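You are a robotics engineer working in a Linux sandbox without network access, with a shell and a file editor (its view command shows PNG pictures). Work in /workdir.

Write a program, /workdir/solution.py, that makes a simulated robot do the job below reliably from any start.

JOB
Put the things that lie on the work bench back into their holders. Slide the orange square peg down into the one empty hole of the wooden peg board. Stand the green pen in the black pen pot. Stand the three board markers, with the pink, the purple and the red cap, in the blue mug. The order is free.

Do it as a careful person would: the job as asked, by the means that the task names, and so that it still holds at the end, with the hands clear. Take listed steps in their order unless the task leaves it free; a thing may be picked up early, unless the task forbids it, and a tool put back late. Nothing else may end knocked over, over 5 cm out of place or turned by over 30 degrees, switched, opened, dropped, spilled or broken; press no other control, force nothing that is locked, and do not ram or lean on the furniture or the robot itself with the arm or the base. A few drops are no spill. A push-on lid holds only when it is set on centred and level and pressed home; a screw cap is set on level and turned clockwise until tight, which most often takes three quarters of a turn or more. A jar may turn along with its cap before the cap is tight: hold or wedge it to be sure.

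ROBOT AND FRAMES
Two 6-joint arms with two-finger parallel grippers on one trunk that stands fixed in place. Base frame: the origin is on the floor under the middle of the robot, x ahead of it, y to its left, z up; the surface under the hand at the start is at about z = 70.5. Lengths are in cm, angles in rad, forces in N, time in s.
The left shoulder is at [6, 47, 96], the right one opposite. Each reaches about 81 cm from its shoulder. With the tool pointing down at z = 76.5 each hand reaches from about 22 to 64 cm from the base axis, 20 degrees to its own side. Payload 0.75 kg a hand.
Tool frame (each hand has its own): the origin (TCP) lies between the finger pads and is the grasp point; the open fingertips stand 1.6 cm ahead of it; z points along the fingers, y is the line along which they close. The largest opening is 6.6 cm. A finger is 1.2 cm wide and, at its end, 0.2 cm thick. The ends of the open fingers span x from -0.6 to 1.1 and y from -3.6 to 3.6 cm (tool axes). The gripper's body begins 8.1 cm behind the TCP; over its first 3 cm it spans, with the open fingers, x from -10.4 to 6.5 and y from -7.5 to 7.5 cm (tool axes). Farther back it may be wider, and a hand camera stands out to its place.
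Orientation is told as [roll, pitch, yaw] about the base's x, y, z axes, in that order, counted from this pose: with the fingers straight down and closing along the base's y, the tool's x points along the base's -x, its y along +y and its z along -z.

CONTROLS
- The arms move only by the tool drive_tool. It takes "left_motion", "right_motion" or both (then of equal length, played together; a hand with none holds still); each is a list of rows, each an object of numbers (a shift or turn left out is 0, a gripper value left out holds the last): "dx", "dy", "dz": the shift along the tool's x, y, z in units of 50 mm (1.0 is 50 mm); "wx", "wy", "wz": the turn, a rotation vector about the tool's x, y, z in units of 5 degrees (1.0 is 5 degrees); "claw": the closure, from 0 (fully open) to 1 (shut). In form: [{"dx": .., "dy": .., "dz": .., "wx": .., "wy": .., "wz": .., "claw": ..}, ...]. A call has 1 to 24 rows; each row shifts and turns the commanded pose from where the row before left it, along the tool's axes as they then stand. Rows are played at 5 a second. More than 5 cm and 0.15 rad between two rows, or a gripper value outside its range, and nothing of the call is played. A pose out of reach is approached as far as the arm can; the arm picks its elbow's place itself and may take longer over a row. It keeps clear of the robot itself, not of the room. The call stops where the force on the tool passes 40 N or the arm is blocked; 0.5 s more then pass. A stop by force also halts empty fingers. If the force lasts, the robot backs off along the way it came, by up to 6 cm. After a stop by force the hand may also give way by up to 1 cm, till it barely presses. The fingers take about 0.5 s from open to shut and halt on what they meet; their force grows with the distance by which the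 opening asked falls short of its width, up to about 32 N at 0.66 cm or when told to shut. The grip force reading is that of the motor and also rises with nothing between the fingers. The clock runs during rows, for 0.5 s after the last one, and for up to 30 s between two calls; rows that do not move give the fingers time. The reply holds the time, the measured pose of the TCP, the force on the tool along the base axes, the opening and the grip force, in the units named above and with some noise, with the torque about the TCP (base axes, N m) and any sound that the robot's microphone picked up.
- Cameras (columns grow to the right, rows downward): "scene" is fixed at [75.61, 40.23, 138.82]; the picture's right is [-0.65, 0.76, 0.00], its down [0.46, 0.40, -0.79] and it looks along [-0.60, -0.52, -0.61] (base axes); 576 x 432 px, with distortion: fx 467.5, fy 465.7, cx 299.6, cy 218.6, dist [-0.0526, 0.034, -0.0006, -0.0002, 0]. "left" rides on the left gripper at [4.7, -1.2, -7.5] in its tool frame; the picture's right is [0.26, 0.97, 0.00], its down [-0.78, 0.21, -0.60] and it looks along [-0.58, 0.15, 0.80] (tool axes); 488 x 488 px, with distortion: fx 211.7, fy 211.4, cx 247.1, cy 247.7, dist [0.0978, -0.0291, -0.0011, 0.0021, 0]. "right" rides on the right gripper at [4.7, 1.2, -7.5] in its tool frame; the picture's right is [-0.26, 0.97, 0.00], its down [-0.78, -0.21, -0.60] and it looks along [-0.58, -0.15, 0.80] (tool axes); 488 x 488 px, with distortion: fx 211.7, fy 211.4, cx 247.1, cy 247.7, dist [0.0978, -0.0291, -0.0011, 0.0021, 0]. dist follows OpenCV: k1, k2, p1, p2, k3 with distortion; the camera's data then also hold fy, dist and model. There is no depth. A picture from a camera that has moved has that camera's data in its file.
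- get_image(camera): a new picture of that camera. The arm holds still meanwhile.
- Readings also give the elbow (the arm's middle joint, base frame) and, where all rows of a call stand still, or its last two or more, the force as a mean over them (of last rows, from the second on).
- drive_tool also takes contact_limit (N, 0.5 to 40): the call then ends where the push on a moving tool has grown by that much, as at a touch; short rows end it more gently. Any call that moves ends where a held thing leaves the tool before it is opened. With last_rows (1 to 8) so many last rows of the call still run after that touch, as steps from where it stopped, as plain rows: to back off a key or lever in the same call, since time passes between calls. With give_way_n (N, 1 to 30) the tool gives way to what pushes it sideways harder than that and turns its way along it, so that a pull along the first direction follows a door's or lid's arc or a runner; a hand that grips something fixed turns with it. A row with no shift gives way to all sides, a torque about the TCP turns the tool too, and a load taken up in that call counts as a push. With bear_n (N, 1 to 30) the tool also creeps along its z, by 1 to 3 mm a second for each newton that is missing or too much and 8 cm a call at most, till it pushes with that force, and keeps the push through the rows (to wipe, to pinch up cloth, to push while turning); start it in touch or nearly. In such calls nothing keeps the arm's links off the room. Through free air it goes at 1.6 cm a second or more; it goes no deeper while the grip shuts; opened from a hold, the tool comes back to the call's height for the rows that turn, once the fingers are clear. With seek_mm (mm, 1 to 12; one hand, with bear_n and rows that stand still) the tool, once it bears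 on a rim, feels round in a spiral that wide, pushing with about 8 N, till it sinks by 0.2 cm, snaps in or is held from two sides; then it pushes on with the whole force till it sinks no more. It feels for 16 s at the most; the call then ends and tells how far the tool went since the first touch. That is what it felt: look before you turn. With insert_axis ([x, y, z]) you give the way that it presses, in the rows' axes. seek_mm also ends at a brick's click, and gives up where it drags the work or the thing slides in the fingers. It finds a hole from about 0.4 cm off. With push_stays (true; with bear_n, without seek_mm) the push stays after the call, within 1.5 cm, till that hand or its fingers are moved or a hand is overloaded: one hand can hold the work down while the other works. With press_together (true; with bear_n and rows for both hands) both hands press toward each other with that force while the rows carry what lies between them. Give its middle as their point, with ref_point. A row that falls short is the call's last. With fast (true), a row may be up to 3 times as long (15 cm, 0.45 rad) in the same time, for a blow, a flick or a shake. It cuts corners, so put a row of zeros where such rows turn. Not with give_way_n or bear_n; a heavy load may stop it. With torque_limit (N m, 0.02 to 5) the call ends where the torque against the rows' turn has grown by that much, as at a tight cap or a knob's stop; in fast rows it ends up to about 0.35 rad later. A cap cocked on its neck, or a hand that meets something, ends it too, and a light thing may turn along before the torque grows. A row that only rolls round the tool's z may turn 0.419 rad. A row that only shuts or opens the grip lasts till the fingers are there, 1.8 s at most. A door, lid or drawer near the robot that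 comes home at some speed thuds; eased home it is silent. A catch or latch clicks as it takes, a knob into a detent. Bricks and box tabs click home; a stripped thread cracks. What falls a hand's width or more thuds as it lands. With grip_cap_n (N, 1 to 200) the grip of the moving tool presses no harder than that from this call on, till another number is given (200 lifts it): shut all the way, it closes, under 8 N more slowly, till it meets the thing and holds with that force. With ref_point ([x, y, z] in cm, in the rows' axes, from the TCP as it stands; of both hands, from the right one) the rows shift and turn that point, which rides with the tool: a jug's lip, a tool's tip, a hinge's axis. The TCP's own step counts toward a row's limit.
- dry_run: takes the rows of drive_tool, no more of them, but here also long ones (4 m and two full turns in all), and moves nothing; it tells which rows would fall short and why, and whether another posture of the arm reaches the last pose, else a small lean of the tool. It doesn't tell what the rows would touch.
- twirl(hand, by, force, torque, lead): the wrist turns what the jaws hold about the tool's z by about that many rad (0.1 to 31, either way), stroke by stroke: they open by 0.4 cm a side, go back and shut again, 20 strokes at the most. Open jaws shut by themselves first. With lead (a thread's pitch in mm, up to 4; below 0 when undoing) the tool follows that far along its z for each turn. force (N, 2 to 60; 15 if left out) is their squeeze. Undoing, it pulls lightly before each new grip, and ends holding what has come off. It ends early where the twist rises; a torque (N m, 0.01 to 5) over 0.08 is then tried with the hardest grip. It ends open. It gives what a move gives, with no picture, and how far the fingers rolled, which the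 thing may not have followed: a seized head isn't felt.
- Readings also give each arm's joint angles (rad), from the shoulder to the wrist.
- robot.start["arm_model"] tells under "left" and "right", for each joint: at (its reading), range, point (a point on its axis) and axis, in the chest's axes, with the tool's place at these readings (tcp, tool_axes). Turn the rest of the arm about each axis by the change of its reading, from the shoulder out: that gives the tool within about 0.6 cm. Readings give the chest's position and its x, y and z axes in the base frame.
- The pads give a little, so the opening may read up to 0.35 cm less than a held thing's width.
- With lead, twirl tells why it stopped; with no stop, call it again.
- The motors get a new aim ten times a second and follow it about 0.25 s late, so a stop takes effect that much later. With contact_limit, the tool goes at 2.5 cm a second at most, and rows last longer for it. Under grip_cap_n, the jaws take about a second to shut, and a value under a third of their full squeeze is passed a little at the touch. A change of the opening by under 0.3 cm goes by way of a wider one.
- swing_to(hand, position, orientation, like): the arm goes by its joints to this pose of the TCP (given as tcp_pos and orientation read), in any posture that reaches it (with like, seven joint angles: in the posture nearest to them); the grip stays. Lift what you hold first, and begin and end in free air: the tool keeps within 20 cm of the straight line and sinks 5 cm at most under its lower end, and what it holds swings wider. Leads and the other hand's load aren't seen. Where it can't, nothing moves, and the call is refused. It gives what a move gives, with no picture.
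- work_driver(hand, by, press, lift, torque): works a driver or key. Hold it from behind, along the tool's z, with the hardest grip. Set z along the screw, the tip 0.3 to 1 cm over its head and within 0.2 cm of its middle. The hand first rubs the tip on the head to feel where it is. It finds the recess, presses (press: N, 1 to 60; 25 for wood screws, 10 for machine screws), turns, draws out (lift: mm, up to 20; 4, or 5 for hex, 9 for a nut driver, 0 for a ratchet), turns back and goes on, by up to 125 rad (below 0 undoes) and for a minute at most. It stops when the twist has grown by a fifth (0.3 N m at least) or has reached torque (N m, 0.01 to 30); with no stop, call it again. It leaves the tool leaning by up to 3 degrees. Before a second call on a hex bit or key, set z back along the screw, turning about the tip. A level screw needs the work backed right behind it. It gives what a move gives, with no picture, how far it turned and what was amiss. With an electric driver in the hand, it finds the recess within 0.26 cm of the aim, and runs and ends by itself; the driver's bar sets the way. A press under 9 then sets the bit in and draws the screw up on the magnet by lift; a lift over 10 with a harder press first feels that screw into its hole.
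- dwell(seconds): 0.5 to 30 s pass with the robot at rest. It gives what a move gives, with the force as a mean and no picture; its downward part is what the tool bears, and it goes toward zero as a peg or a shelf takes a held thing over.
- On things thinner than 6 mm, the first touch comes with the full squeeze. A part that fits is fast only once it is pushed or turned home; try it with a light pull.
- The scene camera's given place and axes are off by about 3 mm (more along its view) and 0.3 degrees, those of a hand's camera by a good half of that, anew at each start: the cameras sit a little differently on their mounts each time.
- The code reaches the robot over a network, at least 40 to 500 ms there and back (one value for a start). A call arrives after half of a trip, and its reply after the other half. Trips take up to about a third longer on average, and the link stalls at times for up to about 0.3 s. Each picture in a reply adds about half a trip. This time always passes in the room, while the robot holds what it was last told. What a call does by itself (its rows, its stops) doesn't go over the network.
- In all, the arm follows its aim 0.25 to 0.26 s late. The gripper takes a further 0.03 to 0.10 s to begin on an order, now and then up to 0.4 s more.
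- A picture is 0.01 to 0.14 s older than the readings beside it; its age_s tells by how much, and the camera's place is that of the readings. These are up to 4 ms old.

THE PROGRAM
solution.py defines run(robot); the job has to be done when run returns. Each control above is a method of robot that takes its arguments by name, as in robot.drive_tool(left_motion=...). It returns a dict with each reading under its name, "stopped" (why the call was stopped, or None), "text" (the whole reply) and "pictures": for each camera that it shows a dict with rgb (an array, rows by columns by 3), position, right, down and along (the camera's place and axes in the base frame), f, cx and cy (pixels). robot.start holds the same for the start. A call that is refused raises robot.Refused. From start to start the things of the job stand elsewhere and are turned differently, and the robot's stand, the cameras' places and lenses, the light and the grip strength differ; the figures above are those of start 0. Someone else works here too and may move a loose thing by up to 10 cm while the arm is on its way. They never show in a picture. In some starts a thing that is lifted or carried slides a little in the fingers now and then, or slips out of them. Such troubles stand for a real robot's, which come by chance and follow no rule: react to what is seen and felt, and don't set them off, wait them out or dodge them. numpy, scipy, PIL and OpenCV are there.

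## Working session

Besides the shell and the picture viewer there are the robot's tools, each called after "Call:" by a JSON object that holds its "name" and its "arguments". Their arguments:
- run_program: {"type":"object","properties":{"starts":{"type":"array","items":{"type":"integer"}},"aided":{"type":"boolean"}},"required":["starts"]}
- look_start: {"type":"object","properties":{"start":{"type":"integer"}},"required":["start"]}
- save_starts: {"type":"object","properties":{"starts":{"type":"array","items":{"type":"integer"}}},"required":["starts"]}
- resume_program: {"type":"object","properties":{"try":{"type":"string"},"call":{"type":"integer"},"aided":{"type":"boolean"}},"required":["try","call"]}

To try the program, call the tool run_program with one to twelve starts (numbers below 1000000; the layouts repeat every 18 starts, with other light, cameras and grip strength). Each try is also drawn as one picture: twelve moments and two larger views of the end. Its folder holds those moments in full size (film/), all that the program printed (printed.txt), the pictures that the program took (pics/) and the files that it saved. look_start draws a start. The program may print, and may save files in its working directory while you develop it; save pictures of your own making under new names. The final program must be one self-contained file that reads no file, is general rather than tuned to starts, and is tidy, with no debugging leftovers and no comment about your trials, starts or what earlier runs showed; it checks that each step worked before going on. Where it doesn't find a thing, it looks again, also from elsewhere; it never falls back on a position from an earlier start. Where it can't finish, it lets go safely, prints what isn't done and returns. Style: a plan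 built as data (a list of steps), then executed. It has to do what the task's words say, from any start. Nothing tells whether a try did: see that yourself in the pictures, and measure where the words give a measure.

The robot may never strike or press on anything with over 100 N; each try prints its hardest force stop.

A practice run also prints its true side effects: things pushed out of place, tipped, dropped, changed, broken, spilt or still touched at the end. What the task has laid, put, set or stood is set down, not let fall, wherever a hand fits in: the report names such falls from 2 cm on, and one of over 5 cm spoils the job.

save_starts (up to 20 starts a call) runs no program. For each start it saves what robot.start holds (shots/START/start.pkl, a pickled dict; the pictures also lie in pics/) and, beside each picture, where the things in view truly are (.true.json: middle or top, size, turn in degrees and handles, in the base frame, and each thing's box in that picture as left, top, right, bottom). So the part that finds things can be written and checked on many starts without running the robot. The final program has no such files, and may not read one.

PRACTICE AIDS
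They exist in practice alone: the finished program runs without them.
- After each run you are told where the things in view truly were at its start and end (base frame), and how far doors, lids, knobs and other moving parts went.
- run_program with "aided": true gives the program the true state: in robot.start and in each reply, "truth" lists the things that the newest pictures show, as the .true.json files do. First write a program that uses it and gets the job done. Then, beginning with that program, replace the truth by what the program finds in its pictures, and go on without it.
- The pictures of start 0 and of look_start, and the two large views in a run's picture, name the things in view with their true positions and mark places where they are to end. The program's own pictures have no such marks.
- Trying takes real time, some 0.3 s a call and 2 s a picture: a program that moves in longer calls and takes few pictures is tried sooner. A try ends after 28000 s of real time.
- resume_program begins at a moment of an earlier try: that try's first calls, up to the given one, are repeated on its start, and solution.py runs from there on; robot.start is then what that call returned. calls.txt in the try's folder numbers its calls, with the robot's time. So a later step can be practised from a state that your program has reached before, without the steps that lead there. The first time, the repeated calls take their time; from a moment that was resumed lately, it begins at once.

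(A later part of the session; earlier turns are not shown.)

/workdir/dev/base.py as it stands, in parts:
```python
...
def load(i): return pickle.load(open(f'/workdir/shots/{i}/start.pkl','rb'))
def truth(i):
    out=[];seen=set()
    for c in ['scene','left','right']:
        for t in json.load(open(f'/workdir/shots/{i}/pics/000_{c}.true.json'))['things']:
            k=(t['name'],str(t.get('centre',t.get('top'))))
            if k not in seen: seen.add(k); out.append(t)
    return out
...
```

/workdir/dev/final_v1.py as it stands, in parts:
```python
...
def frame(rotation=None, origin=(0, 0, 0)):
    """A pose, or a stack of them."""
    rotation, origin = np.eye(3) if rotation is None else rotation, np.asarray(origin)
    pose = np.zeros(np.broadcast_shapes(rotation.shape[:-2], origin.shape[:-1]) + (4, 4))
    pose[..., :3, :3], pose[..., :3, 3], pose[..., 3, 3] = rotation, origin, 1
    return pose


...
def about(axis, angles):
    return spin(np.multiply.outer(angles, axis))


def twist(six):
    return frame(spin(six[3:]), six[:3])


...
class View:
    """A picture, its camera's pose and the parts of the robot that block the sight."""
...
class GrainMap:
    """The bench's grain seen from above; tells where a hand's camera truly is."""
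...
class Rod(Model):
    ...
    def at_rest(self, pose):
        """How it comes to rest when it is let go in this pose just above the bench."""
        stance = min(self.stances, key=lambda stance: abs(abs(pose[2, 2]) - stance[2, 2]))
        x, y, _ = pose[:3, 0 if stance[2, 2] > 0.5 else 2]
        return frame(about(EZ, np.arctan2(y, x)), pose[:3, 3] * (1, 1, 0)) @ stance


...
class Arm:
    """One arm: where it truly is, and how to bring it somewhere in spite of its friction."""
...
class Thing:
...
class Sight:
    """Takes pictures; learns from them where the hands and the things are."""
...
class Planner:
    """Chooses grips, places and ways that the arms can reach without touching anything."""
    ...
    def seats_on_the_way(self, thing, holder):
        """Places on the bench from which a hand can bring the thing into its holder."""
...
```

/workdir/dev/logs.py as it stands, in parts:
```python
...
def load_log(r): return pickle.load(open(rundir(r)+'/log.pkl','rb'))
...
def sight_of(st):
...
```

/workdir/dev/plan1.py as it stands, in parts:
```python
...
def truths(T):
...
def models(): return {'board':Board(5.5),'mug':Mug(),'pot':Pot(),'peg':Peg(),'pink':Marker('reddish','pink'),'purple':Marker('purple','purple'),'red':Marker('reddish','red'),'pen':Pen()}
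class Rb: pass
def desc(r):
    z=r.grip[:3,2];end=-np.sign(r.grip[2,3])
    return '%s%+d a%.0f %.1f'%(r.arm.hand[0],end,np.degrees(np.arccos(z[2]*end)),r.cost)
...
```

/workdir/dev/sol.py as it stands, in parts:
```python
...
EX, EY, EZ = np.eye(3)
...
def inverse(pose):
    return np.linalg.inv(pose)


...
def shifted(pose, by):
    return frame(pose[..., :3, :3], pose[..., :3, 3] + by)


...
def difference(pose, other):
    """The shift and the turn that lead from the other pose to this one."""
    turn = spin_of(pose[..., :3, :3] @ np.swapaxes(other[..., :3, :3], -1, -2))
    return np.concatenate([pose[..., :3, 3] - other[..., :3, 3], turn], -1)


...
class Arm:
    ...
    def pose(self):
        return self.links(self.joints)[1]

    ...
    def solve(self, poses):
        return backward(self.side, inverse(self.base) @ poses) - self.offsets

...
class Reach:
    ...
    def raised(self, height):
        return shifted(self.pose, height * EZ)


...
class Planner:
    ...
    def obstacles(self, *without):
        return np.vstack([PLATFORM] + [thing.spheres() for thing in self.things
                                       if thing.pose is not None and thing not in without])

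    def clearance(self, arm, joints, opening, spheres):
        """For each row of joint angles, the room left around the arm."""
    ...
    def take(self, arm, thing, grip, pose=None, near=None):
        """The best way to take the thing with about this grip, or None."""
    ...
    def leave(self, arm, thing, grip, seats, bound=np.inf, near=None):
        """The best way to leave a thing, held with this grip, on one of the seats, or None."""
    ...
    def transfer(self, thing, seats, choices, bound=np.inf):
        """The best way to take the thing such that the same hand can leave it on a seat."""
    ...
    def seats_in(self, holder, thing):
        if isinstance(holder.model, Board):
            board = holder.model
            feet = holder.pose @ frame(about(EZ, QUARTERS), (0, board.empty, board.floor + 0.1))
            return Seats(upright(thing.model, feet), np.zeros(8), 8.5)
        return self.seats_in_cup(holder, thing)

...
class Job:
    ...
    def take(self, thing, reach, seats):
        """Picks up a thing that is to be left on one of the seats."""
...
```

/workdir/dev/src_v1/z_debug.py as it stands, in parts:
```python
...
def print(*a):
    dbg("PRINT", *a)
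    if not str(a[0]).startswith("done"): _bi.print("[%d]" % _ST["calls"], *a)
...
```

```bash
cd /workdir && head -60 runs/023_start307/log.txt | cut -c1-260; echo ......; grep -n -A8 "TAKE orange" runs/023_start307/log.txt | sed -n 18,80p | cut -c1-240
```

```text
[  3   3.6] look#0 4.1s peg board at [51.9   0.43 70.5 ]; blue mug at [ 45.13 -27.7   70.5 ]; pen pot at [44.62 17.44 70.5 ]; orange peg at [45.15  7.92 74.25]; green pen at [31.77 15.6  71.  ]; pink marker at [ 32.34 -10.97  71.37]; purple marker at [30.23  5
[  3   3.6]   calib right 1 s1.001 pred 0.99/2.00 res 0.02/0.02
[  6  17.5]   calib right 2 s1.000 pred 0.39/0.58 res 0.20/0.31
[  9  28.1]   calib right 3 s1.004 pred 0.32/0.17 res 0.10/0.09
[ 11  33.5]   calib right 4 s1.001 pred 0.28/0.46 res 0.15/0.12
[ 12  33.5] look#1 7.0s 
[ 12  33.5]   calib left 1 s1.001 pred 0.54/1.35 res 0.12/0.14
[ 17  60.6]   calib left 2 s1.003 pred 0.34/0.37 res 0.09/0.14
[ 20  71.3]   calib left 3 s1.001 pred 0.16/0.11 res 0.07/0.07
[ 22  76.5]   calib left 4 s1.001 pred 0.12/0.37 res 0.11/0.16
[ 23  76.5] look#2 3.7s 
[ 24  76.5] look#3 0.8s 
[ 24  76.5] TAKE orange peg left end-1 d2.5 a25 f-1 cost2.6 at[44.97  7.62 76.73] q[ 0.92  1.08  0.84 -0.41  1.42  2.06]
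[ 28  94.2]   calib left 5 s1.001 pred 0.28/0.50 res 0.17/0.39
[ 29  94.2] look#4 1.8s pink marker unseen
[ 29  94.2] RAISE the planned grip does not suit the orange peg
[ 29  94.2] PRINT trouble: the planned grip does not suit the orange peg
[ 30  94.2] look#5 1.1s pink marker unseen
[ 30  94.2] TAKE orange peg left end-1 d2.5 a25 f-1 cost3.3 at[44.98  7.61 76.73] q[ 0.92  1.08  0.82 -0.4   1.44  2.07]
[ 33 102.5]   calib left 6 s1.001 pred 0.13/0.37 res 0.12/0.35
[ 34 102.5] look#6 1.5s pink marker unseen
[ 34 102.5] RAISE the planned grip does not suit the orange peg
[ 34 102.5] PRINT trouble: the planned grip does not suit the orange peg
[ 35 102.5] look#7 1.1s pink marker unseen
[ 39 121.1] look#8 0.7s 
[ 39 121.1] TAKE pink marker right end+1 d-5.1 a90 f+1 cost0.0 at[ 27.23 -11.03  72.22] q[ 1.06  0.68  1.78 -0.02  0.66  1.02]
[ 43 135.8]   calib right 5 s1.001 pred 0.16/0.23 res 0.03/0.18
[ 44 135.8] look#9 1.2s 
[ 47 144.8]     nudge mm [-0.2  0.5  4.4] -> [0.  0.9 1.4]
[ 48 146.3]     nudge mm [0.  0.9 1.4] -> [0.1 2.6 1.5]
[ 49 147.8]     nudge mm [0.1 2.6 1.5] -> [0.1 2.4 1.5]
[ 52 151.7] shut to 1.55
[ 53 154.4] took width 1.54
[ 53 154.4] aim right end+1 d-5.1 a90 f+1 cost0.0 at[ 45.9  -29.02  84.22] q[ 0.88  0.91  1.53 -1.23  1.67 -0.66]
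[ 56 164.3]   calib none
[ 57 164.3] look#10 1.2s HOLD pink marker d[-0.03 -0.22 -0.18] [ 0.  -0.7  1. ]
[ 57 164.3] aim right end+1 d-5.2 a91 f+1 cost0.1 at[ 45.93 -29.05  84.23] q[ 0.88  0.92  1.52 -1.23  1.68 -0.68]
[ 67 183.4]   calib right 6 s1.001 pred 0.49/0.56 res 0.46/0.47
[ 68 183.4] look#11 2.8s HOLD pink marker d[ 0.02  0.03 -0.11] [0.  1.5 0.2]
[ 68 183.4] LET GO foot [ 45.53 -28.3   71.88] width 1.54
[ 72 195.5]   calib right 7 s1.001 pred 0.12/0.24 res 0.13/0.22
[ 73 195.5] look#12 1.4s pink marker moved [ 0.37 -0.37 -0.23]
[ 74 195.5] look#13 0.8s 
[ 74 195.5] TAKE purple marker right end+1 d-5.1 a90 f+1 cost2.7 at[25.09  5.17 72.22] q[ 1.23  1.07  0.94 -0.02  1.12  1.25]
[ 78 212.5]   calib right 8 s1.001 pred 0.16/0.15 res 0.08/0.12
[ 79 212.5] look#14 0.9s 
[ 81 219.0]     nudge mm [-0.5 -0.7 -4.3] -> [ 0.  -0.  -1.9]
[ 83 223.2]     nudge mm [-1.4 -5.4 -4.3] -> [0.9 1.8 0.4]
[ 84 224.7]     nudge mm [0.9 1.8 0.4] -> [0.3 2.3 1.5]
[ 85 226.2]     nudge mm [0.3 2.3 1.5] -> [ 0.2 -0.9  1. ]
[ 86 227.9]     nudge mm [ 0.2 -0.9  6. ] -> [0.9 1.  2.9]
[ 87 229.5]     nudge mm [0.9 1.  2.9] -> [0.9 2.3 3.9]
[ 88 231.2]     nudge mm [0.9 2.3 3.9] -> [0.9 1.9 2.6]
[ 91 235.2]     nudge mm [0. 0. 1.] -> [0.8 0.9 2.6]
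[ 92 236.7]     nudge mm [0.8 0.9 2.6] -> [0.7 1.  2.7]
[ 93 238.2]     nudge mm [0.7 1.  2.7] -> [0.5 1.  1.5]
[ 95 240.6] shut to 1.5
[ 96 243.3] took width 1.5
[ 96 243.3] aim right end+1 d-5.1 a90 f+1 cost0.4 at[ 45.3  -25.86  84.25] q[ 0.86  0.67  2.27 -2.28  1.32 -0.16]
[100 256.0]   calib right 9 s1.001 pred 0.55/0.87 res 0.55/0.84
......
122-[235 597.7]   calib left 13 s1.002 pred 0.14/0.23 res 0.12/0.22
123-[236 597.7] look#35 2.5s green pen unseen
124-[236 597.7] RAISE the planned grip does not suit the orange peg
125-[236 597.7] PRINT trouble: the planned grip does not suit the orange peg
126-[237 597.7] look#36 1.2s green pen unseen
127:[237 597.7] TAKE orange peg left end-1 d2.5 a25 f-1 cost3.0 at[44.95  7.6  76.73] q[ 0.92  1.08  0.83 -0.41  1.43  2.06]
128-[240 606.9]   calib left 14 s1.001 pred 0.13/0.24 res 0.12/0.24
129-[241 606.9] look#37 2.3s green pen unseen
130-[241 606.9] RAISE the planned grip does not suit the orange peg
131-[241 606.9] PRINT trouble: the planned grip does not suit the orange peg
132-[245 624.7] look#38 2.2s green pen unseen; red marker unseen
133-[246 624.7] look#39 1.8s green pen unseen; red marker unseen
134-[249 638.5]   calib left 15 s1.001 pred 0.12/0.28 res 0.12/0.27
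135-[250 638.5] look#40 4.7s green pen unseen; red marker unseen
--
147:[275 728.0] TAKE orange peg left end-1 d2.5 a25 f-1 cost4.0 at[44.97  7.6  76.73] q[ 0.92  1.09  0.8  -0.4   1.45  2.08]
148-[279 745.1]   calib left 19 s1.002 pred 0.18/0.27 res 0.17/0.27
149-[280 745.1] look#47 2.3s green pen unseen
150-[280 745.1] RAISE the planned grip does not suit the orange peg
151-[280 745.1] PRINT trouble: the planned grip does not suit the orange peg
152-[281 745.1] look#48 1.0s green pen unseen
153:[281 745.1] TAKE orange peg left end-1 d2.5 a25 f-1 cost3.7 at[44.96  7.6  76.73] q[ 0.92  1.09  0.81 -0.4   1.44  2.07]
154-[284 753.8]   calib left 20 s1.002 pred 0.01/0.07 res 0.01/0.07
155-[285 753.8] look#49 2.4s green pen unseen
156-[285 753.8] RAISE the planned grip does not suit the orange peg
157-[285 753.8] PRINT trouble: the planned grip does not suit the orange peg
158-[289 771.6] look#50 2.4s green pen unseen; pink marker moved [2.13 0.15 0.7 ]
159-[290 771.6] look#51 1.1s green pen unseen
160-[293 784.1]   calib left 21 s1.002 pred 0.09/0.12 res 0.08/0.11
161-[294 784.1] look#52 1.8s 
--
163:[295 784.1] TAKE orange peg left end-1 d2.5 a25 f-1 cost3.3 at[44.96  7.61 76.73] q[ 0.92  1.08  0.82 -0.4   1.43  2.07]
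164-[300 806.5]   calib left 22 s1.002 pred 0.13/0.26 res 0.12/0.26
165-[301 806.5] look#54 2.0s green pen unseen
166-[301 806.5] RAISE the planned grip does not suit the orange peg
167-[301 806.5] PRINT trouble: the planned grip does not suit the orange peg
168-[302 806.5] look#55 1.1s green pen unseen
169:[302 806.5] TAKE orange peg left end-1 d2.5 a25 f-1 cost3.0 at[44.95  7.61 76.73] q[ 0.92  1.08  0.83 -0.41  1.43  2.06]
170-[305 815.0]   calib left 23 s1.002 pred 0.11/0.27 res 0.11/0.27
171-[306 815.0] look#56 2.1s green pen unseen
172-[306 815.0] RAISE the planned grip does not suit the orange peg
173-[306 815.0] PRINT trouble: the planned grip does not suit the orange peg
174-[310 832.6] look#57 2.0s green pen unseen
175-[311 832.6] look#58 0.9s green pen unseen
176-[314 844.5]   calib left 24 s1.002 pred 0.10/0.12 res 0.09/0.12
177-[315 844.5] look#59 1.7s 
```

```bash
cd /workdir && grep -n -B3 -A6 "TAKE orange" runs/023_start305/log.txt | cut -c1-240; cat dev/logs.py
```

```text
10-[ 22  70.7]   calib left 4 s1.000 pred 0.15/0.23 res 0.08/0.04
11-[ 23  70.7] look#2 5.4s 
12-[ 24  70.7] look#3 1.1s green pen unseen
13:[ 24  70.7] TAKE orange peg left end-1 d2.4 a35 f-1 cost5.3 at[50.99 13.17 76.66] q[ 0.67  0.73  1.62 -0.61  0.29  0.85]
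14-[ 28  87.8]   calib left 5 s0.999 pred 0.13/0.22 res 0.08/0.15
15-[ 29  87.8] look#4 2.0s 
16-[ 29  87.8] RAISE the planned grip does not suit the orange peg
17-[ 29  87.8] PRINT trouble: the planned grip does not suit the orange peg
18-[ 30  87.8] look#5 0.8s 
19:[ 30  87.8] TAKE orange peg left end-1 d2.4 a35 f-1 cost5.5 at[51.01 13.18 76.66] q[ 0.67  0.73  1.62 -0.59  0.28  0.83]
20-[ 33  95.8]   calib left 6 s0.999 pred 0.22/0.52 res 0.21/0.47
21-[ 34  95.8] look#6 2.0s 
22-[ 34  95.8] RAISE the planned grip does not suit the orange peg
23-[ 34  95.8] PRINT trouble: the planned grip does not suit the orange peg
24-[ 35  95.8] look#7 1.1s 
25-[ 35  95.8] TAKE pink marker right end+1 d-5.1 a90 f+1 cost0.0 at[37.33 -5.16 72.22] q[0.92 0.92 1.25 0.   0.95 1.01]
--
126-[255 637.5]   calib left 15 s1.000 pred 0.12/0.18 res 0.11/0.16
127-[256 637.5] look#35 1.9s 
128-[257 637.5] look#36 1.0s green pen unseen
129:[257 637.5] TAKE orange peg left end-1 d2.4 a35 f-1 cost5.3 at[51.01 13.15 76.66] q[ 0.67  0.73  1.62 -0.62  0.29  0.87]
130-[261 652.1]   calib left 16 s1.000 pred 0.17/0.28 res 0.16/0.28
131-[262 652.1] look#37 1.6s green pen moved [ 1.1   0.64 -0.07]
132-[262 652.1] RAISE the planned grip does not suit the orange peg
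133-[262 652.1] PRINT trouble: the planned grip does not suit the orange peg
134-[263 652.1] look#38 0.9s green pen unseen
135:[263 652.1] TAKE orange peg left end-1 d2.4 a35 f-1 cost5.4 at[51.   13.16 76.66] q[ 0.67  0.73  1.62 -0.62  0.29  0.86]
136-[266 659.9]   calib left 17 s1.000 pred 0.06/0.10 res 0.06/0.09
137-[267 659.9] look#39 1.8s 
138-[267 659.9] RAISE the planned grip does not suit the orange peg
139-[267 659.9] PRINT trouble: the planned grip does not suit the orange peg
140-[271 675.6] look#40 1.6s green pen unseen
141-[272 675.6] look#41 1.0s green pen unseen
142-[276 692.0]   calib left 18 s1.000 pred 0.10/0.14 res 0.09/0.12
143-[277 692.0] look#42 1.7s green pen moved [-1.21 -0.5   0.04]
144-[278 692.0] look#43 0.8s green pen unseen
145:[278 692.0] TAKE orange peg left end-1 d2.4 a35 f-1 cost5.3 at[51.01 13.15 76.66] q[ 0.67  0.73  1.61 -0.63  0.29  0.87]
146-[282 706.3]   calib left 19 s1.000 pred 0.11/0.20 res 0.11/0.20
147-[283 706.3] look#44 1.9s green pen moved [ 1.22  0.55 -0.03]
148-[285 713.2]     nudge mm [2.5 0.6 2.3] -> [0.9 0.8 0.9]
149-[287 717.2]     nudge mm [-1.2  0.8  3.2] -> [-1.1  0.1 -0.5]
150-[290 721.2] shut to 2.08
151-[291 724.1] took width 2.08
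import sys,pickle,glob
from sol import *
np.set_printoptions(precision=2,suppress=True,linewidth=200)
def rundir(r): return glob.glob(f'/workdir/runs/{r}*')[0]
def load_log(r): return pickle.load(open(rundir(r)+'/log.pkl','rb'))
def view_of(d,J):
    p=d['pose'];v=View(dict(rgb=cv2.imdecode(d['rgb'],1),position=p[:3,3],right=p[:3,0],down=p[:3,1],along=p[:3,2],f=d['focal'][0],fy=d['focal'][1],cx=d['centre'][0],cy=d['centre'][1],dist=d['dist']),[],d['slack'],15 if d['slack']<0.1 else np.inf)
    if d['slack']>0.1: v.screens=[s for a in J.arms for s in a.solids(a.joints)]+[PLATFORM_BODY]
    else:
        a=min(J.arms,key=lambda a:norm(a.pose[:3,3]-v.eye));v.screens=[f.at(a.pose) for f in fingers(a.opening)]
    v.wood_hue=d['hue'];return v
class Rb: pass
from base import load
def sight_of(st):
    r=Rb();r.start=load(0);r.Refused=KeyError;J=Job(r)
    for n,(p,h,f,e) in st['things'].items():
        t=J.things[n];t.pose,t.holder,t.fresh=p,J.things.get(h),f
        if n=='peg board': t.model=Board(e)
    for a,d in zip(J.arms,st['arms']):
        for k,v in d.items(): setattr(a,k,v)
        a.load=J.things.get(d['load'])
    return J
def draw(im,view,model,pose,k,col,others=()):
    p,o,l,_=model.seen_edges(pose,view,others)
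    for u in view.project(p): cv2.circle(im,tuple(((u+.5)*k-.5).round().astype(int).tolist()),1 if k>2.5 else 0,col,-1) if k>2.5 else cv2.rectangle(im,tuple(((u+.5)*k-.5).round().astype(int).tolist()),tuple(((u+.5)*k+.5).round().astype(int).tolist()),col,-1)
def tile(v,J,centre=None,size=480,span=None,marks=True):
    if centre is None: k=size/v.size[1];u=v.size/2
    else:
        k=float(np.clip(size/(span*v.focal[0]/norm(centre-v.eye)),size/488,8));u=v.project(centre)
    im=cv2.resize(v.rgb.astype(np.uint8),None,fx=k,fy=k,interpolation=cv2.INTER_CUBIC)
    for t in J.things.values():
        if t.pose is not None and marks: draw(im,v,t.model,t.pose,k,(0,255,0) if t.fresh else (255,255,0),J.sight.solids(t))
    return cv2.getRectSubPix(im,(size,size),tuple((u*k).tolist()))
def sheet(tiles,cols,name='/workdir/dev/a.png'):
    tiles=tiles+[tiles[0]*0]*(-len(tiles)%cols)
    cv2.imwrite(name,np.vstack([np.hstack(tiles[i:i+cols]) for i in range(0,len(tiles),cols)])[...,::-1])
```

```bash
cd /workdir/dev && cat > diag1.py <<'EOF'
from logs import *
import sys
for run,k in (('023_start307',3),('023_start307',5),('023_start305',3),('023_start305',5),('023_start305',43)):
    L=load_log(run)
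    J=sight_of(L[k]['after']);P=J.planner
    t,h=J.things['orange peg'],J.things['peg board']
    seats=P.seats_in(h,t);r=P.transfer(t,seats,t.model.grips,8)
    lv=P.leave(r.arm,t,r.grip,seats)
    print(run,k,'take',r.cost,r.arm.solve(r.pose),r.arm.solve(r.raised(r.rise)),'leave',lv.cost,lv.arm.solve(lv.pose),lv.arm.solve(lv.raised(lv.rise)))
    J2=sight_of(L[k+1]['after']);P2=J2.planner;t2=J2.things['orange peg'];arm=J2.arms[J.arms.index(r.arm)]
    print('   moved',difference(t2.pose,t.pose).round(3), 'offs',(arm.offsets-r.arm.offsets).round(4))
    r2=P2.take(arm,t2,r.grip,near=r.pose)
    print('   retake',r2 and r2.cost, 'leave', r2 and (lambda l:l and l.cost)(P2.leave(arm,t2,r2.grip,seats)))
    tool=t2.pose@inverse(t.pose)@r.pose
    print('   same roll joints',arm.solve(tool),arm.solve(shifted(tool,6*EZ)),'clear',P2.clearance(arm,arm.solve(shifted(tool,np.r_[0,1.5,3,4,5,6][:,None]*EZ)),r.opening,P2.obstacles(t2)))
EOF
python diag1.py
```

```text
023_start307 3 take 2.627664097331414 [ 0.92  1.08  0.84 -0.41  1.42  2.06] [ 0.92  0.98  0.82 -0.4   1.53  2.02] leave 0.5275723135271091 [ 0.82  0.94  1.07 -0.42  0.87  1.08] [ 0.82  0.82  1.02 -0.37  1.04  0.99]
   moved [-0.04 -0.05  0.    0.    0.    0.06] offs [ 0.    0.   -0.01 -0.    0.    0.  ]
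   retake None leave None
   same roll joints [ 0.92  1.1   0.79 -0.39  1.47  2.1 ] [ 0.92  1.01  0.76 -0.39  1.57  2.06] clear [1.54 2.47 3.23 3.18 3.25 3.23]
023_start307 5 take 3.2874852956133163 [ 0.92  1.08  0.82 -0.4   1.44  2.07] [ 0.92  0.99  0.8  -0.4   1.54  2.03] leave 0.5304488393651515 [ 0.82  0.94  1.07 -0.42  0.87  1.07] [ 0.82  0.81  1.02 -0.37  1.04  0.99]
   moved [-0.06 -0.05  0.    0.    0.    0.04] offs [-0.  0. -0. -0.  0. -0.]
   retake None leave None
   same roll joints [ 0.92  1.1   0.78 -0.39  1.47  2.1 ] [ 0.92  1.01  0.76 -0.39  1.58  2.06] clear [1.55 2.47 3.22 3.16 3.23 3.22]
023_start305 3 take 5.29350094969227 [ 0.67  0.73  1.62 -0.61  0.29  0.85] [ 0.67  0.6   1.62 -0.39  0.4   0.61] leave 2.4639579253229034 [ 0.65  1.07  0.87 -0.47  0.81  0.95] [ 0.65  0.94  0.84 -0.4   0.96  0.84]
   moved [ 0.01 -0.01  0.    0.    0.    0.01] offs [ 0. -0. -0.  0.  0. -0.]
   retake None leave None
   same roll joints [ 0.67  0.73  1.62 -0.62  0.3   0.87] [ 0.67  0.6   1.62 -0.4   0.41  0.64] clear [0.19 0.86 1.33 1.7  2.23 2.67]
023_start305 5 take 5.504534860195445 [ 0.67  0.73  1.62 -0.59  0.28  0.83] [ 0.66  0.6   1.62 -0.37  0.4   0.6 ] leave 2.438505415289854 [ 0.65  1.07  0.87 -0.47  0.81  0.94] [ 0.65  0.94  0.84 -0.4   0.95  0.84]
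   moved [0.   0.01 0.   0.   0.   0.03] offs [ 0. -0. -0. -0.  0. -0.]
   retake None leave None
   same roll joints [ 0.67  0.73  1.62 -0.63  0.3   0.9 ] [ 0.67  0.6   1.62 -0.42  0.41  0.67] clear [0.13 0.93 1.39 1.75 2.2  2.71]
023_start305 43 take 5.287840788415613 [ 0.67  0.73  1.61 -0.63  0.29  0.87] [ 0.67  0.6   1.61 -0.4   0.4   0.64] leave 2.463631479357854 [ 0.65  1.07  0.87 -0.48  0.81  0.95] [ 0.65  0.94  0.84 -0.4   0.95  0.84]
   moved [0.01 0.02 0.   0.   0.   0.  ] offs [ 0.  0. -0. -0.  0.  0.]
   retake 5.383493951766951 leave 2.4688476720398933
   same roll joints [ 0.67  0.73  1.61 -0.63  0.29  0.87] [ 0.67  0.6   1.61 -0.4   0.4   0.64] clear [0.2  0.84 1.32 1.68 2.24 2.66]
```

```bash
cd /workdir && ls runs/022_start305 runs/022_start305/film; ls runs/022_start305/pics | grep png | tr '\n' ' '; sed -n 150,215p runs/022_start305/calls.txt | cut -c1-200; python - <<'EOF'
import pickle,glob
s=pickle.load(open(glob.glob('/workdir/shots/*/start.pkl')[0],'rb'))
m=s['arm_model']['left']
print(type(m), m.keys() if hasattr(m,'keys') else '')
for j in m['joints']: print(j['range'])
EOF
```

```text
runs/022_start305:
calls.txt
film
film.png
pics
printed.txt
solution.py

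runs/022_start305/film:
00_0s.png
01_94s.png
02_175s.png
03_345s.png
04_462s.png
05_620s.png
06_728s.png
07_809s.png
08_832s.png
09_862s.png
10_925s.png
11_969s.png
000_left.png 000_right.png 000_scene.png 003_scene.png 007_right.png 011_right.png 014_right.png 015_scene.png 022_left.png 026_left.png 029_left.png 030_scene.png 031_scene.png 036_left.png 037_scene.png 038_scene.png 041_left.png 042_scene.png 043_scene.png 055_right.png 056_scene.png 071_right.png 072_scene.png 085_right.png 086_scene.png 091_right.png 092_scene.png 093_scene.png 102_left.png 103_scene.png 114_left.png 115_scene.png 130_scene.png 135_right.png 136_scene.png 150_right.png 151_scene.png 167_right.png 168_scene.png 172_right.png 173_scene.png 174_scene.png 183_left.png 184_scene.png 196_left.png 197_scene.png 221_left.png 222_scene.png 225_left.png 226_scene.png 239_scene.png 246_right.png 248_scene.png 261_right.png 262_scene.png 277_right.png 278_scene.png 282_right.png 283_scene.png 284_scene.png 291_left.png 292_scene.png 304_scene.png 308_left.png 309_scene.png 323_left.png 324_scene.png 337_left.png 338_scene.png 342_left.png 343_scene.png 346_scene.png 347_scene.png 351_left.png 352_scene.png 353_scene.png 357_left.png 358_scene.png 359_scene.png 362_left.png 363_scene.png 367_scene.png 368_scene.png 371_left.png 372_scene.png 373_scene.png 377_left.png 378_scene.png 388_left.png 389_scene.png 398_left.png 399_scene.png 411_left.png 412_scene.png 416_scene.png 417_scene.png 420_left.png 421_scene.png 150 384.2 s drive_tool
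151 387.0 s drive_tool
152 392.6 s drive_tool
153 398.1 s drive_tool
154 399.7 s drive_tool
155 401.8 s drive_tool
156 401.9 s get_image
157 402.9 s get_image
158 411.9 s drive_tool
159 414.4 s drive_tool
160 416.0 s drive_tool
161 416.9 s drive_tool
162 418.4 s drive_tool
163 419.9 s drive_tool
164 422.8 s drive_tool
165 428.5 s drive_tool
166 434.0 s drive_tool
167 436.1 s drive_tool
168 436.3 s get_image
169 436.9 s get_image
170 442.9 s drive_tool
171 444.5 s drive_tool
172 446.4 s drive_tool
173 448.3 s drive_tool
174 450.1 s drive_tool
175 452.0 s drive_tool
176 453.9 s drive_tool
177 455.8 s drive_tool
178 457.8 s drive_tool
179 459.7 s drive_tool
180 461.7 s drive_tool
181 463.6 s drive_tool
182 465.2 s drive_tool
183 466.9 s drive_tool
184 469.1 s drive_tool
185 470.8 s drive_tool
186 472.3 s drive_tool
187 474.4 s drive_tool
188 476.6 s drive_tool
189 478.9 s drive_tool
190 483.8 s drive_tool
191 485.6 s drive_tool
192 485.8 s get_image
193 486.8 s get_image
194 496.2 s drive_tool
195 501.7 s drive_tool
196 501.9 s get_image
197 502.8 s get_image
198 506.1 s drive_tool
199 508.0 s drive_tool
200 509.9 s drive_tool
201 511.4 s drive_tool
202 513.2 s drive_tool
203 514.9 s drive_tool
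204 517.0 s drive_tool
205 518.9 s drive_tool
206 520.8 s drive_tool
207 522.7 s drive_tool
208 525.4 s drive_tool
209 527.5 s drive_tool
210 527.6 s get_image
211 535.3 s drive_tool
212 540.5 s drive_tool
213 546.2 s drive_tool
214 551.7 s drive_tool
215 553.3 s drive_tool
<class 'dict'> dict_keys(['at', 'range', 'point', 'axis', 'slides', 'tcp', 'tool_axes'])Traceback (most recent call last):
  File "<stdin>", line 5, in <module>
KeyError: 'joints'
```

```bash
cd /workdir && python - <<'EOF'
import pickle,glob,cv2,numpy as np
s=pickle.load(open(glob.glob('/workdir/shots/*/start.pkl')[0],'rb'))
print(s['arm_model']['left']['range'])
d='/workdir/runs/022_start305/pics/'
names=['196_left','197_scene','221_left','222_scene','225_left','226_scene','239_scene','246_right']
T=[]
for n in names:
    im=cv2.imread(d+n+'.png')
    if 'scene' in n: im=cv2.resize(im[130:430,120:420],(488,488),interpolation=cv2.INTER_CUBIC)
    cv2.putText(im,n,(4,20),0,0.7,(255,255,255),2);T.append(cv2.resize(im,(400,400)))
cv2.imwrite('/workdir/dev/a.png',np.vstack([np.hstack(T[:4]),np.hstack(T[4:])]))
EOF
```

```text
[[-3.05433, 3.05433], [-1.81514, 1.22173], [0.0, 0.0], [0.03491, 3.10669], [-3.05433, 3.05433], [-1.8326, 2.19911], [-3.05433, 3.05433]]
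```

View /workdir/dev/a.png

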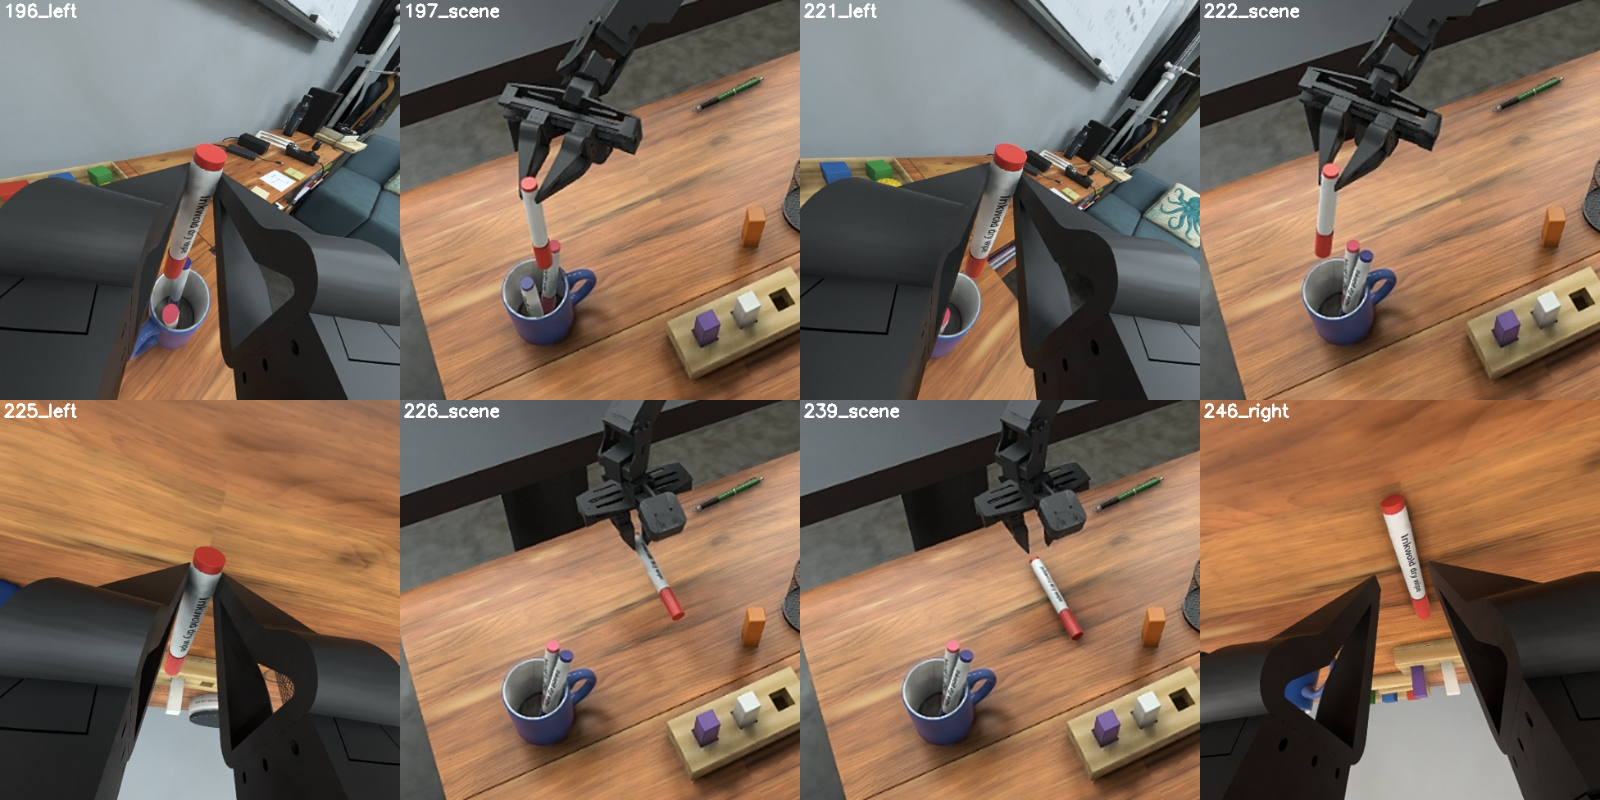

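```bash
cd /workdir && ls runs/022_start301/pics | grep png | tr '\n' ' '; python - <<'EOF'
import glob,json,numpy as np
np.set_printoptions(precision=1,suppress=True)
for f in sorted(glob.glob('/workdir/runs/022_start301/pics/*_[lr]*.json')):
    j=json.load(open(f)); 
    print(f.split('/')[-1], np.array(j.get('position',j.get('pos'))), np.round(j['along'],2))
EOF
```

```text
000_left.png 000_right.png 000_scene.png 003_scene.png 007_right.png 011_right.png 014_right.png 015_scene.png 022_left.png 026_left.png 029_left.png 030_scene.png 031_scene.png 038_left.png 040_scene.png 055_left.png 056_scene.png 064_left.png 065_scene.png 088_left.png 089_scene.png 090_scene.png 095_scene.png 100_right.png 101_scene.png 114_right.png 115_scene.png 126_right.png 127_scene.png 131_right.png 132_scene.png 133_scene.png 139_right.png 140_scene.png 155_right.png 156_scene.png 172_right.png 173_scene.png 177_right.png 178_scene.png 179_scene.png 185_right.png 186_scene.png 200_right.png 201_scene.png 205_right.png 206_scene.png 210_right.png 211_scene.png 215_right.png 216_scene.png 221_right.png 222_scene.png 226_right.png 227_scene.png 237_scene.png 240_right.png 241_scene.png 251_right.png 252_scene.png 275_right.png 276_scene.png 279_right.png 280_scene.png 294_right.png 295_scene.png 299_right.png 300_scene.png 301_scene.png 308_left.png 309_scene.png 321_left.png 322_scene.png 334_left.png 335_scene.png 339_left.png 340_scene.png 343_scene.png 000_left.json [ 27.1  14.6 113.9] [ 0.6  0.2 -0.8]
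000_right.json [ 28.9 -10.2 108.8] [ 0.6 -0.2 -0.8]
007_right.json [ 35.7 -20.2 102. ] [-0.3  0.5 -0.8]
011_right.json [ 33.1 -17.9 102.2] [ 0.3 -0.5 -0.8]
014_right.json [ 42.3  -7.1 105.4] [ 0.1 -0.2 -1. ]
022_left.json [ 35.5  20.3 102.2] [-0.3 -0.5 -0.8]
026_left.json [ 33.1  18.2 102.4] [ 0.3  0.5 -0.8]
029_left.json [ 42.4   7.1 105.5] [ 0.1  0.2 -1. ]
038_left.json [37.9  5.7 82.5] [ 0.4 -0.9  0. ]
055_left.json [47.7  5.5 86.5] [1.  0.2 0. ]
064_left.json [47.9  5.1 81.4] [1.  0.2 0. ]
088_left.json [48.   5.3 86.5] [ 1.   0.1 -0. ]
100_right.json [27.2 -8.2 84.8] [ 0.7 -0.1 -0.7]
114_right.json [ 42.3 -21.4 100.1] [ 0.7  0.2 -0.7]
126_right.json [ 42.1 -21.2  89.8] [ 0.7  0.3 -0.7]
131_right.json [ 42.8 -21.1 100.1] [ 0.7  0.3 -0.7]
139_right.json [22.   8.4 83.4] [ 0.8 -0.1 -0.5]
155_right.json [ 43.7 -29.3 106. ] [ 0.1  0.5 -0.8]
172_right.json [ 42.4 -27.9  90.6] [ 0.1  0.6 -0.8]
177_right.json [ 42.9 -28.4 105.8] [ 0.1  0.5 -0.8]
185_right.json [32.3  4.9 84.7] [ 0.8 -0.  -0.6]
200_right.json [ 52.3 -29.4 104.3] [-0.5  0.4 -0.8]
205_right.json [ 44.3 -13.9 107.5] [ 0.5 -0.4 -0.8]
210_right.json [ 50.6 -30.1 104.2] [-0.4  0.5 -0.8]
215_right.json [ 44.5 -14.1 108.4] [ 0.5 -0.3 -0.8]
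221_right.json [ 44.3 -25.4 105.5] [ 0.1  0.6 -0.8]
226_right.json [40.3 -8.9 85.3] [-0.5  0.4 -0.8]
240_right.json [39.9 -9.5 85.2] [-0.5  0.4 -0.8]
251_right.json [ 42.6 -17.3 107.2] [ 0.6 -0.5 -0.7]
275_right.json [ 45.2 -26.1 104.9] [-0.   0.6 -0.8]
279_right.json [ 53.4 -26.8 105.9] [-0.4  0.3 -0.9]
294_right.json [ 52.9 -27.1  90.7] [-0.4  0.3 -0.9]
299_right.json [ 53.9 -26.6 106.1] [-0.4  0.3 -0.9]
308_left.json [36.  11.7 84.8] [-0.7  0.3 -0.7]
321_left.json [ 49.4  20.1 101.3] [ 0.6 -0.2 -0.8]
334_left.json [49.4 20.  90.5] [ 0.6 -0.2 -0.8]
339_left.json [ 49.9  19.9 101.3] [ 0.6 -0.1 -0.8]
```

```bash
cd /workdir && python - <<'EOF'
import cv2,numpy as np
d='/workdir/runs/022_start301/pics/'
names=[(200,201),(205,206),(210,211),(215,216),(221,222)]
A,B=[],[]
for h,s in names:
    a=cv2.imread(d+'%d_right.png'%h);b=cv2.imread(d+'%d_scene.png'%s)
    a=cv2.resize(a[120:488,60:428],(380,380));cv2.putText(a,str(h),(4,20),0,0.7,(255,255,255),2)
    A.append(a);B.append(cv2.resize(b,(380,285),interpolation=cv2.INTER_AREA))
cv2.imwrite('/workdir/dev/a.png',np.vstack([np.hstack(A),np.hstack(B)]))
EOF
```

```text
(no output)
```

View /workdir/dev/a.png

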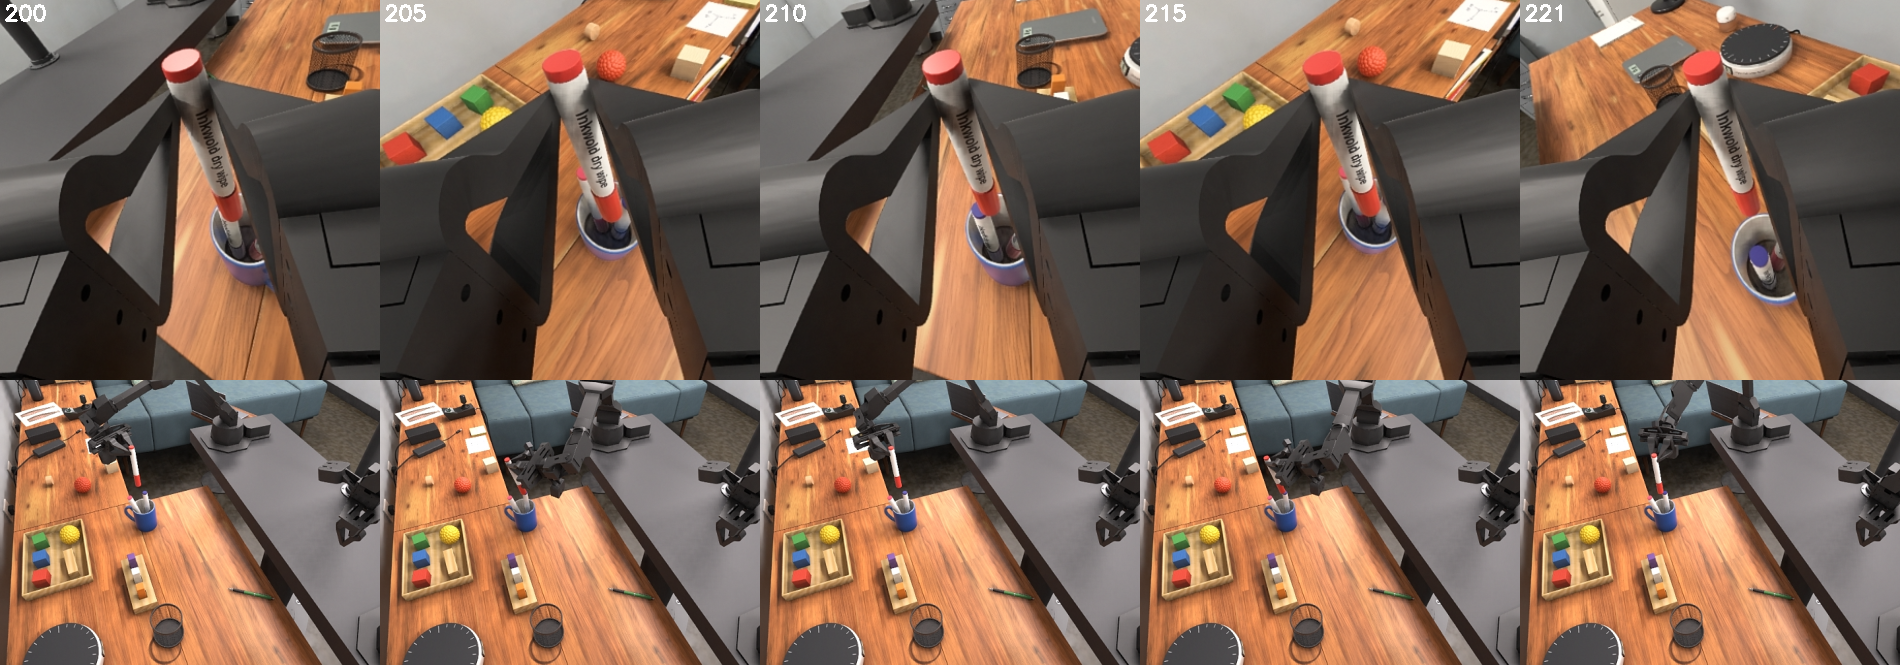

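```bash
cd /workdir; cd dev && cat > mc.py <<'EOF'
# mc.py SEED N : plan on noisy estimates, re-check on the truth; counts rejected plans and relays
import sys,time,importlib,collections
mod=importlib.import_module(sys.argv[3]) if len(sys.argv)>3 else importlib.import_module('sol')
sys.modules['sol']=mod
from plan1 import *
rng=np.random.default_rng(int(sys.argv[1]));C=collections.Counter();N=int(sys.argv[2])
def noisy(t,T):
    yaw=0.04 if t.model.symmetry==2 and isinstance(t.model,Peg) else 0.008
    return frame(about(EZ,rng.normal(0,yaw))@T[:3,:3],T[:3,3]+rng.normal(0,0.07,3)*(1,1,0))
for it in range(N):
    i=it%18
    r=Rb();r.start=load(i);arms=[Arm(r,'left'),Arm(r,'right')]
    true_off=[rng.normal(0,0.025,6) for a in arms]
    T=truths(truth(i));th={n:Thing(n,m,T[n]) for n,m in models().items()}
    def jiggle(s):
        for a,o in zip(arms,true_off): a.offsets=o+rng.normal(0,s,6)
    jiggle(0)
    S=Sight(r,arms,list(th.values()));S.grain=GrainMap(View(r.start['pictures']['scene']));P=Planner(S);out=[]
    def attempt(t,seats,grips,bound):
        true=t.pose;t.pose=noisy(t,true);jiggle(0.005)
        take=P.transfer(t,seats,grips,bound);t.pose=true;jiggle(0)
        if not take: return None,None,'none'
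        again=P.take(take.arm,t,take.grip,near=take.pose)
        if not again or not P.leave(take.arm,t,again.grip,seats): return take,None,'UNSUIT'
        grip=again.grip@twist(rng.normal(0,1,6)*[0.1,0.05,0.1,0.015,0.03,0.015]*(0.4 if t.model.square else 1))
        lv=P.leave(take.arm,t,grip,seats)
        return take,lv,'ok' if lv else 'NOWAY'
    for n,h in (('peg','board'),('pink','mug'),('purple','mug'),('red','mug'),('pen','pot')):
        t,h=th[n],th[h];tag=''
        for bound in (8,12,np.inf):
            take,lv,res=attempt(t,P.seats_in(h,t),t.model.grips,bound)
            if take or bound==np.inf: break
            take,lv,res=attempt(t,P.seats_on_the_way(t,h),t.model.grips+[(1,t.model.length/2-0.5,0)],np.inf)
            C['relay '+res]+=1;tag+='R%s(%s) '%('' if res=='ok' else res,take and desc(take))
            if lv: t.pose=t.model.at_rest(lv.pose@inverse(lv.grip))
        C[res]+=1
        out.append('%s %s%s%s'%(n,tag,'' if res=='ok' else res+' ',take and desc(take)+('/%.1f'%lv.cost if lv else '')))
        if lv: t.pose=lv.pose@inverse(lv.grip);t.holder=h
        else: t.pose=None
    print(i,' | '.join(out),flush=True)
print(sorted(C.items()))
EOF
cp final_v1.py old1.py; (OMP_NUM_THREADS=1 timeout 560 python mc.py 1 54 old1 > /tmp/mc_old1.txt 2>&1 &  OMP_NUM_THREADS=1 timeout 560 python mc.py 2 54 old1 > /tmp/mc_old2.txt 2>&1; wait); head -18 /tmp/mc_old1.txt; grep -h "UNSUIT\|NOWAY\|none" /tmp/mc_old?.txt | cut -c1-220; wc -l /tmp/mc_old?.txt
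```

```text
0 peg UNSUIT r-1 a55 1.0 | pink r+1 a80 1.8/0.0 | purple r+1 a90 1.5/0.7 | red r+1 a80 0.1/0.6 | pen l+1 a72 2.4/0.2
1 peg l-1 a25 3.4/0.7 | pink r+1 a90 0.0/0.0 | purple r+1 a90 0.6/1.3 | red r+1 a64 0.6/0.3 | pen l-1 a90 1.6/0.1
2 peg l-1 a25 0.1/0.2 | pink r+1 a90 0.1/0.0 | purple l+1 a80 0.3/1.4 | red R(l+1 a72 0.4) r+1 a80 0.1/0.5 | pen l+1 a80 2.2/0.1
3 peg l-1 a35 0.0/2.2 | pink r+1 a90 0.9/0.2 | purple R(r+1 a80 0.4) r+1 a80 0.1/0.2 | red r+1 a72 0.2/0.7 | pen l-1 a80 1.8/0.0
4 peg l-1 a45 0.0/0.5 | pink r+1 a90 0.1/0.3 | purple R(r+1 a80 0.2) r+1 a80 0.1/0.2 | red r+1 a72 0.2/2.1 | pen l-1 a90 1.7/0.7
5 peg l-1 a45 0.0/0.0 | pink r+1 a90 0.0/0.0 | purple r+1 a90 1.7/2.1 | red r+1 a64 0.5/0.5 | pen l+1 a80 1.7/0.1
6 peg l-1 a45 0.6/0.5 | pink r+1 a90 0.0/0.2 | purple R(l+1 a100 0.1) r+1 a64 0.5/0.2 | red r+1 a72 0.2/0.5 | pen l+1 a80 2.1/0.1
7 peg l-1 a35 0.2/0.9 | pink r+1 a90 0.6/0.0 | purple R(r+1 a90 0.7) r+1 a80 0.1/0.2 | red r+1 a80 0.1/0.6 | pen l+1 a90 1.2/0.5
8 peg UNSUIT l-1 a55 1.8 | pink r+1 a90 0.0/0.0 | purple r+1 a90 1.1/1.4 | red r+1 a80 0.1/0.3 | pen l-1 a90 1.3/0.0
9 peg r-1 a55 0.1/0.2 | pink r+1 a90 0.2/0.0 | purple r+1 a90 1.2/0.7 | red r+1 a72 0.2/0.6 | pen l-1 a90 1.4/0.0
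10 peg r-1 a55 0.1/0.2 | pink r+1 a90 0.2/0.0 | purple r+1 a90 0.1/1.0 | red r+1 a80 0.1/0.3 | pen l-1 a90 1.3/0.1
11 peg r-1 a45 0.0/0.2 | pink r+1 a90 0.1/0.1 | purple r+1 a90 0.8/0.7 | red r+1 a80 0.1/0.4 | pen l-1 a90 1.1/0.2
12 peg l-1 a55 0.0/0.3 | pink r+1 a90 0.0/0.0 | purple r+1 a72 0.6/0.2 | red r+1 a80 1.4/1.8 | pen l-1 a90 1.8/0.5
13 peg l-1 a55 0.5/0.7 | pink r+1 a90 0.0/0.0 | purple r+1 a72 0.6/0.2 | red r+1 a56 0.8/1.1 | pen l+1 a80 2.0/0.0
14 peg R(r-1 a35 1.0) r-1 a45 0.0/1.1 | pink r+1 a90 0.0/0.2 | purple r+1 a80 0.1/0.2 | red r+1 a72 0.2/2.2 | pen l-1 a90 1.7/0.1
15 peg l-1 a45 0.0/0.0 | pink r+1 a90 0.0/0.5 | purple r+1 a90 1.0/0.8 | red r+1 a64 0.6/0.3 | pen l-1 a80 1.6/0.0
16 peg l-1 a55 0.0/0.2 | pink r+1 a90 0.0/0.0 | purple r+1 a72 0.7/0.2 | red r+1 a72 1.6/2.0 | pen l-1 a90 1.1/0.0
17 peg R(l-1 a25 2.1) l-1 a45 0.0/1.0 | pink r+1 a90 0.0/0.0 | purple r+1 a56 7.1/0.2 | red R(l+1 a80 0.1) r+1 a80 0.1/0.7 | pen l-1 a90 2.0/0.0
0 peg UNSUIT r-1 a55 1.0 | pink r+1 a80 1.8/0.0 | purple r+1 a90 1.5/0.7 | red r+1 a80 0.1/0.6 | pen l+1 a72 2.4/0.2
8 peg UNSUIT l-1 a55 1.8 | pink r+1 a90 0.0/0.0 | purple r+1 a90 1.1/1.4 | red r+1 a80 0.1/0.3 | pen l-1 a90 1.3/0.0
5 peg l-1 a45 0.0/0.0 | pink r+1 a90 0.0/0.0 | purple NOWAY r+1 a90 2.7 | red r+1 a64 0.5/0.2 | pen l+1 a80 1.6/0.0
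11 peg r-1 a45 0.0/0.2 | pink r+1 a90 0.2/0.0 | purple NOWAY r+1 a90 0.3 | red r+1 a80 0.1/0.2 | pen l-1 a90 1.1/0.3
3 peg l-1 a35 0.0/1.9 | pink r+1 a90 0.0/0.1 | purple NOWAY r+1 a90 1.2 | red r+1 a80 0.1/0.2 | pen l-1 a80 1.7/0.0
1 peg UNSUIT l-1 a25 2.8 | pink r+1 a90 0.0/0.0 | purple r+1 a90 1.6/1.0 | red r+1 a72 0.4/0.3 | pen l-1 a90 1.3/0.8
9 peg r-1 a55 0.1/0.2 | pink r+1 a90 0.2/0.2 | purple NOWAY r+1 a90 0.4 | red r+1 a80 0.1/0.3 | pen l-1 a90 1.3/0.0
1 peg R(r-1 a35 0.6) l-1 a25 0.0/0.5 | pink r+1 a90 0.0/0.0 | purple UNSUIT r+1 a90 2.2 | red r+1 a64 0.5/0.2 | pen l-1 a90 1.4/0.0
6 peg l-1 a45 1.4/0.5 | pink r+1 a90 0.1/0.0 | purple NOWAY r+1 a90 0.6 | red r+1 a80 0.1/0.2 | pen l+1 a80 2.1/0.0
9 peg r-1 a55 0.0/0.2 | pink r+1 a90 0.2/0.0 | purple NOWAY r+1 a90 1.3 | red r+1 a80 0.1/0.2 | pen l-1 a90 1.4/0.0
[('NOWAY', 4), ('UNSUIT', 2), ('ok', 264), ('relay ok', 16)]
   50 /tmp/mc_old1.txt
   55 /tmp/mc_old2.txt
  105 total
```

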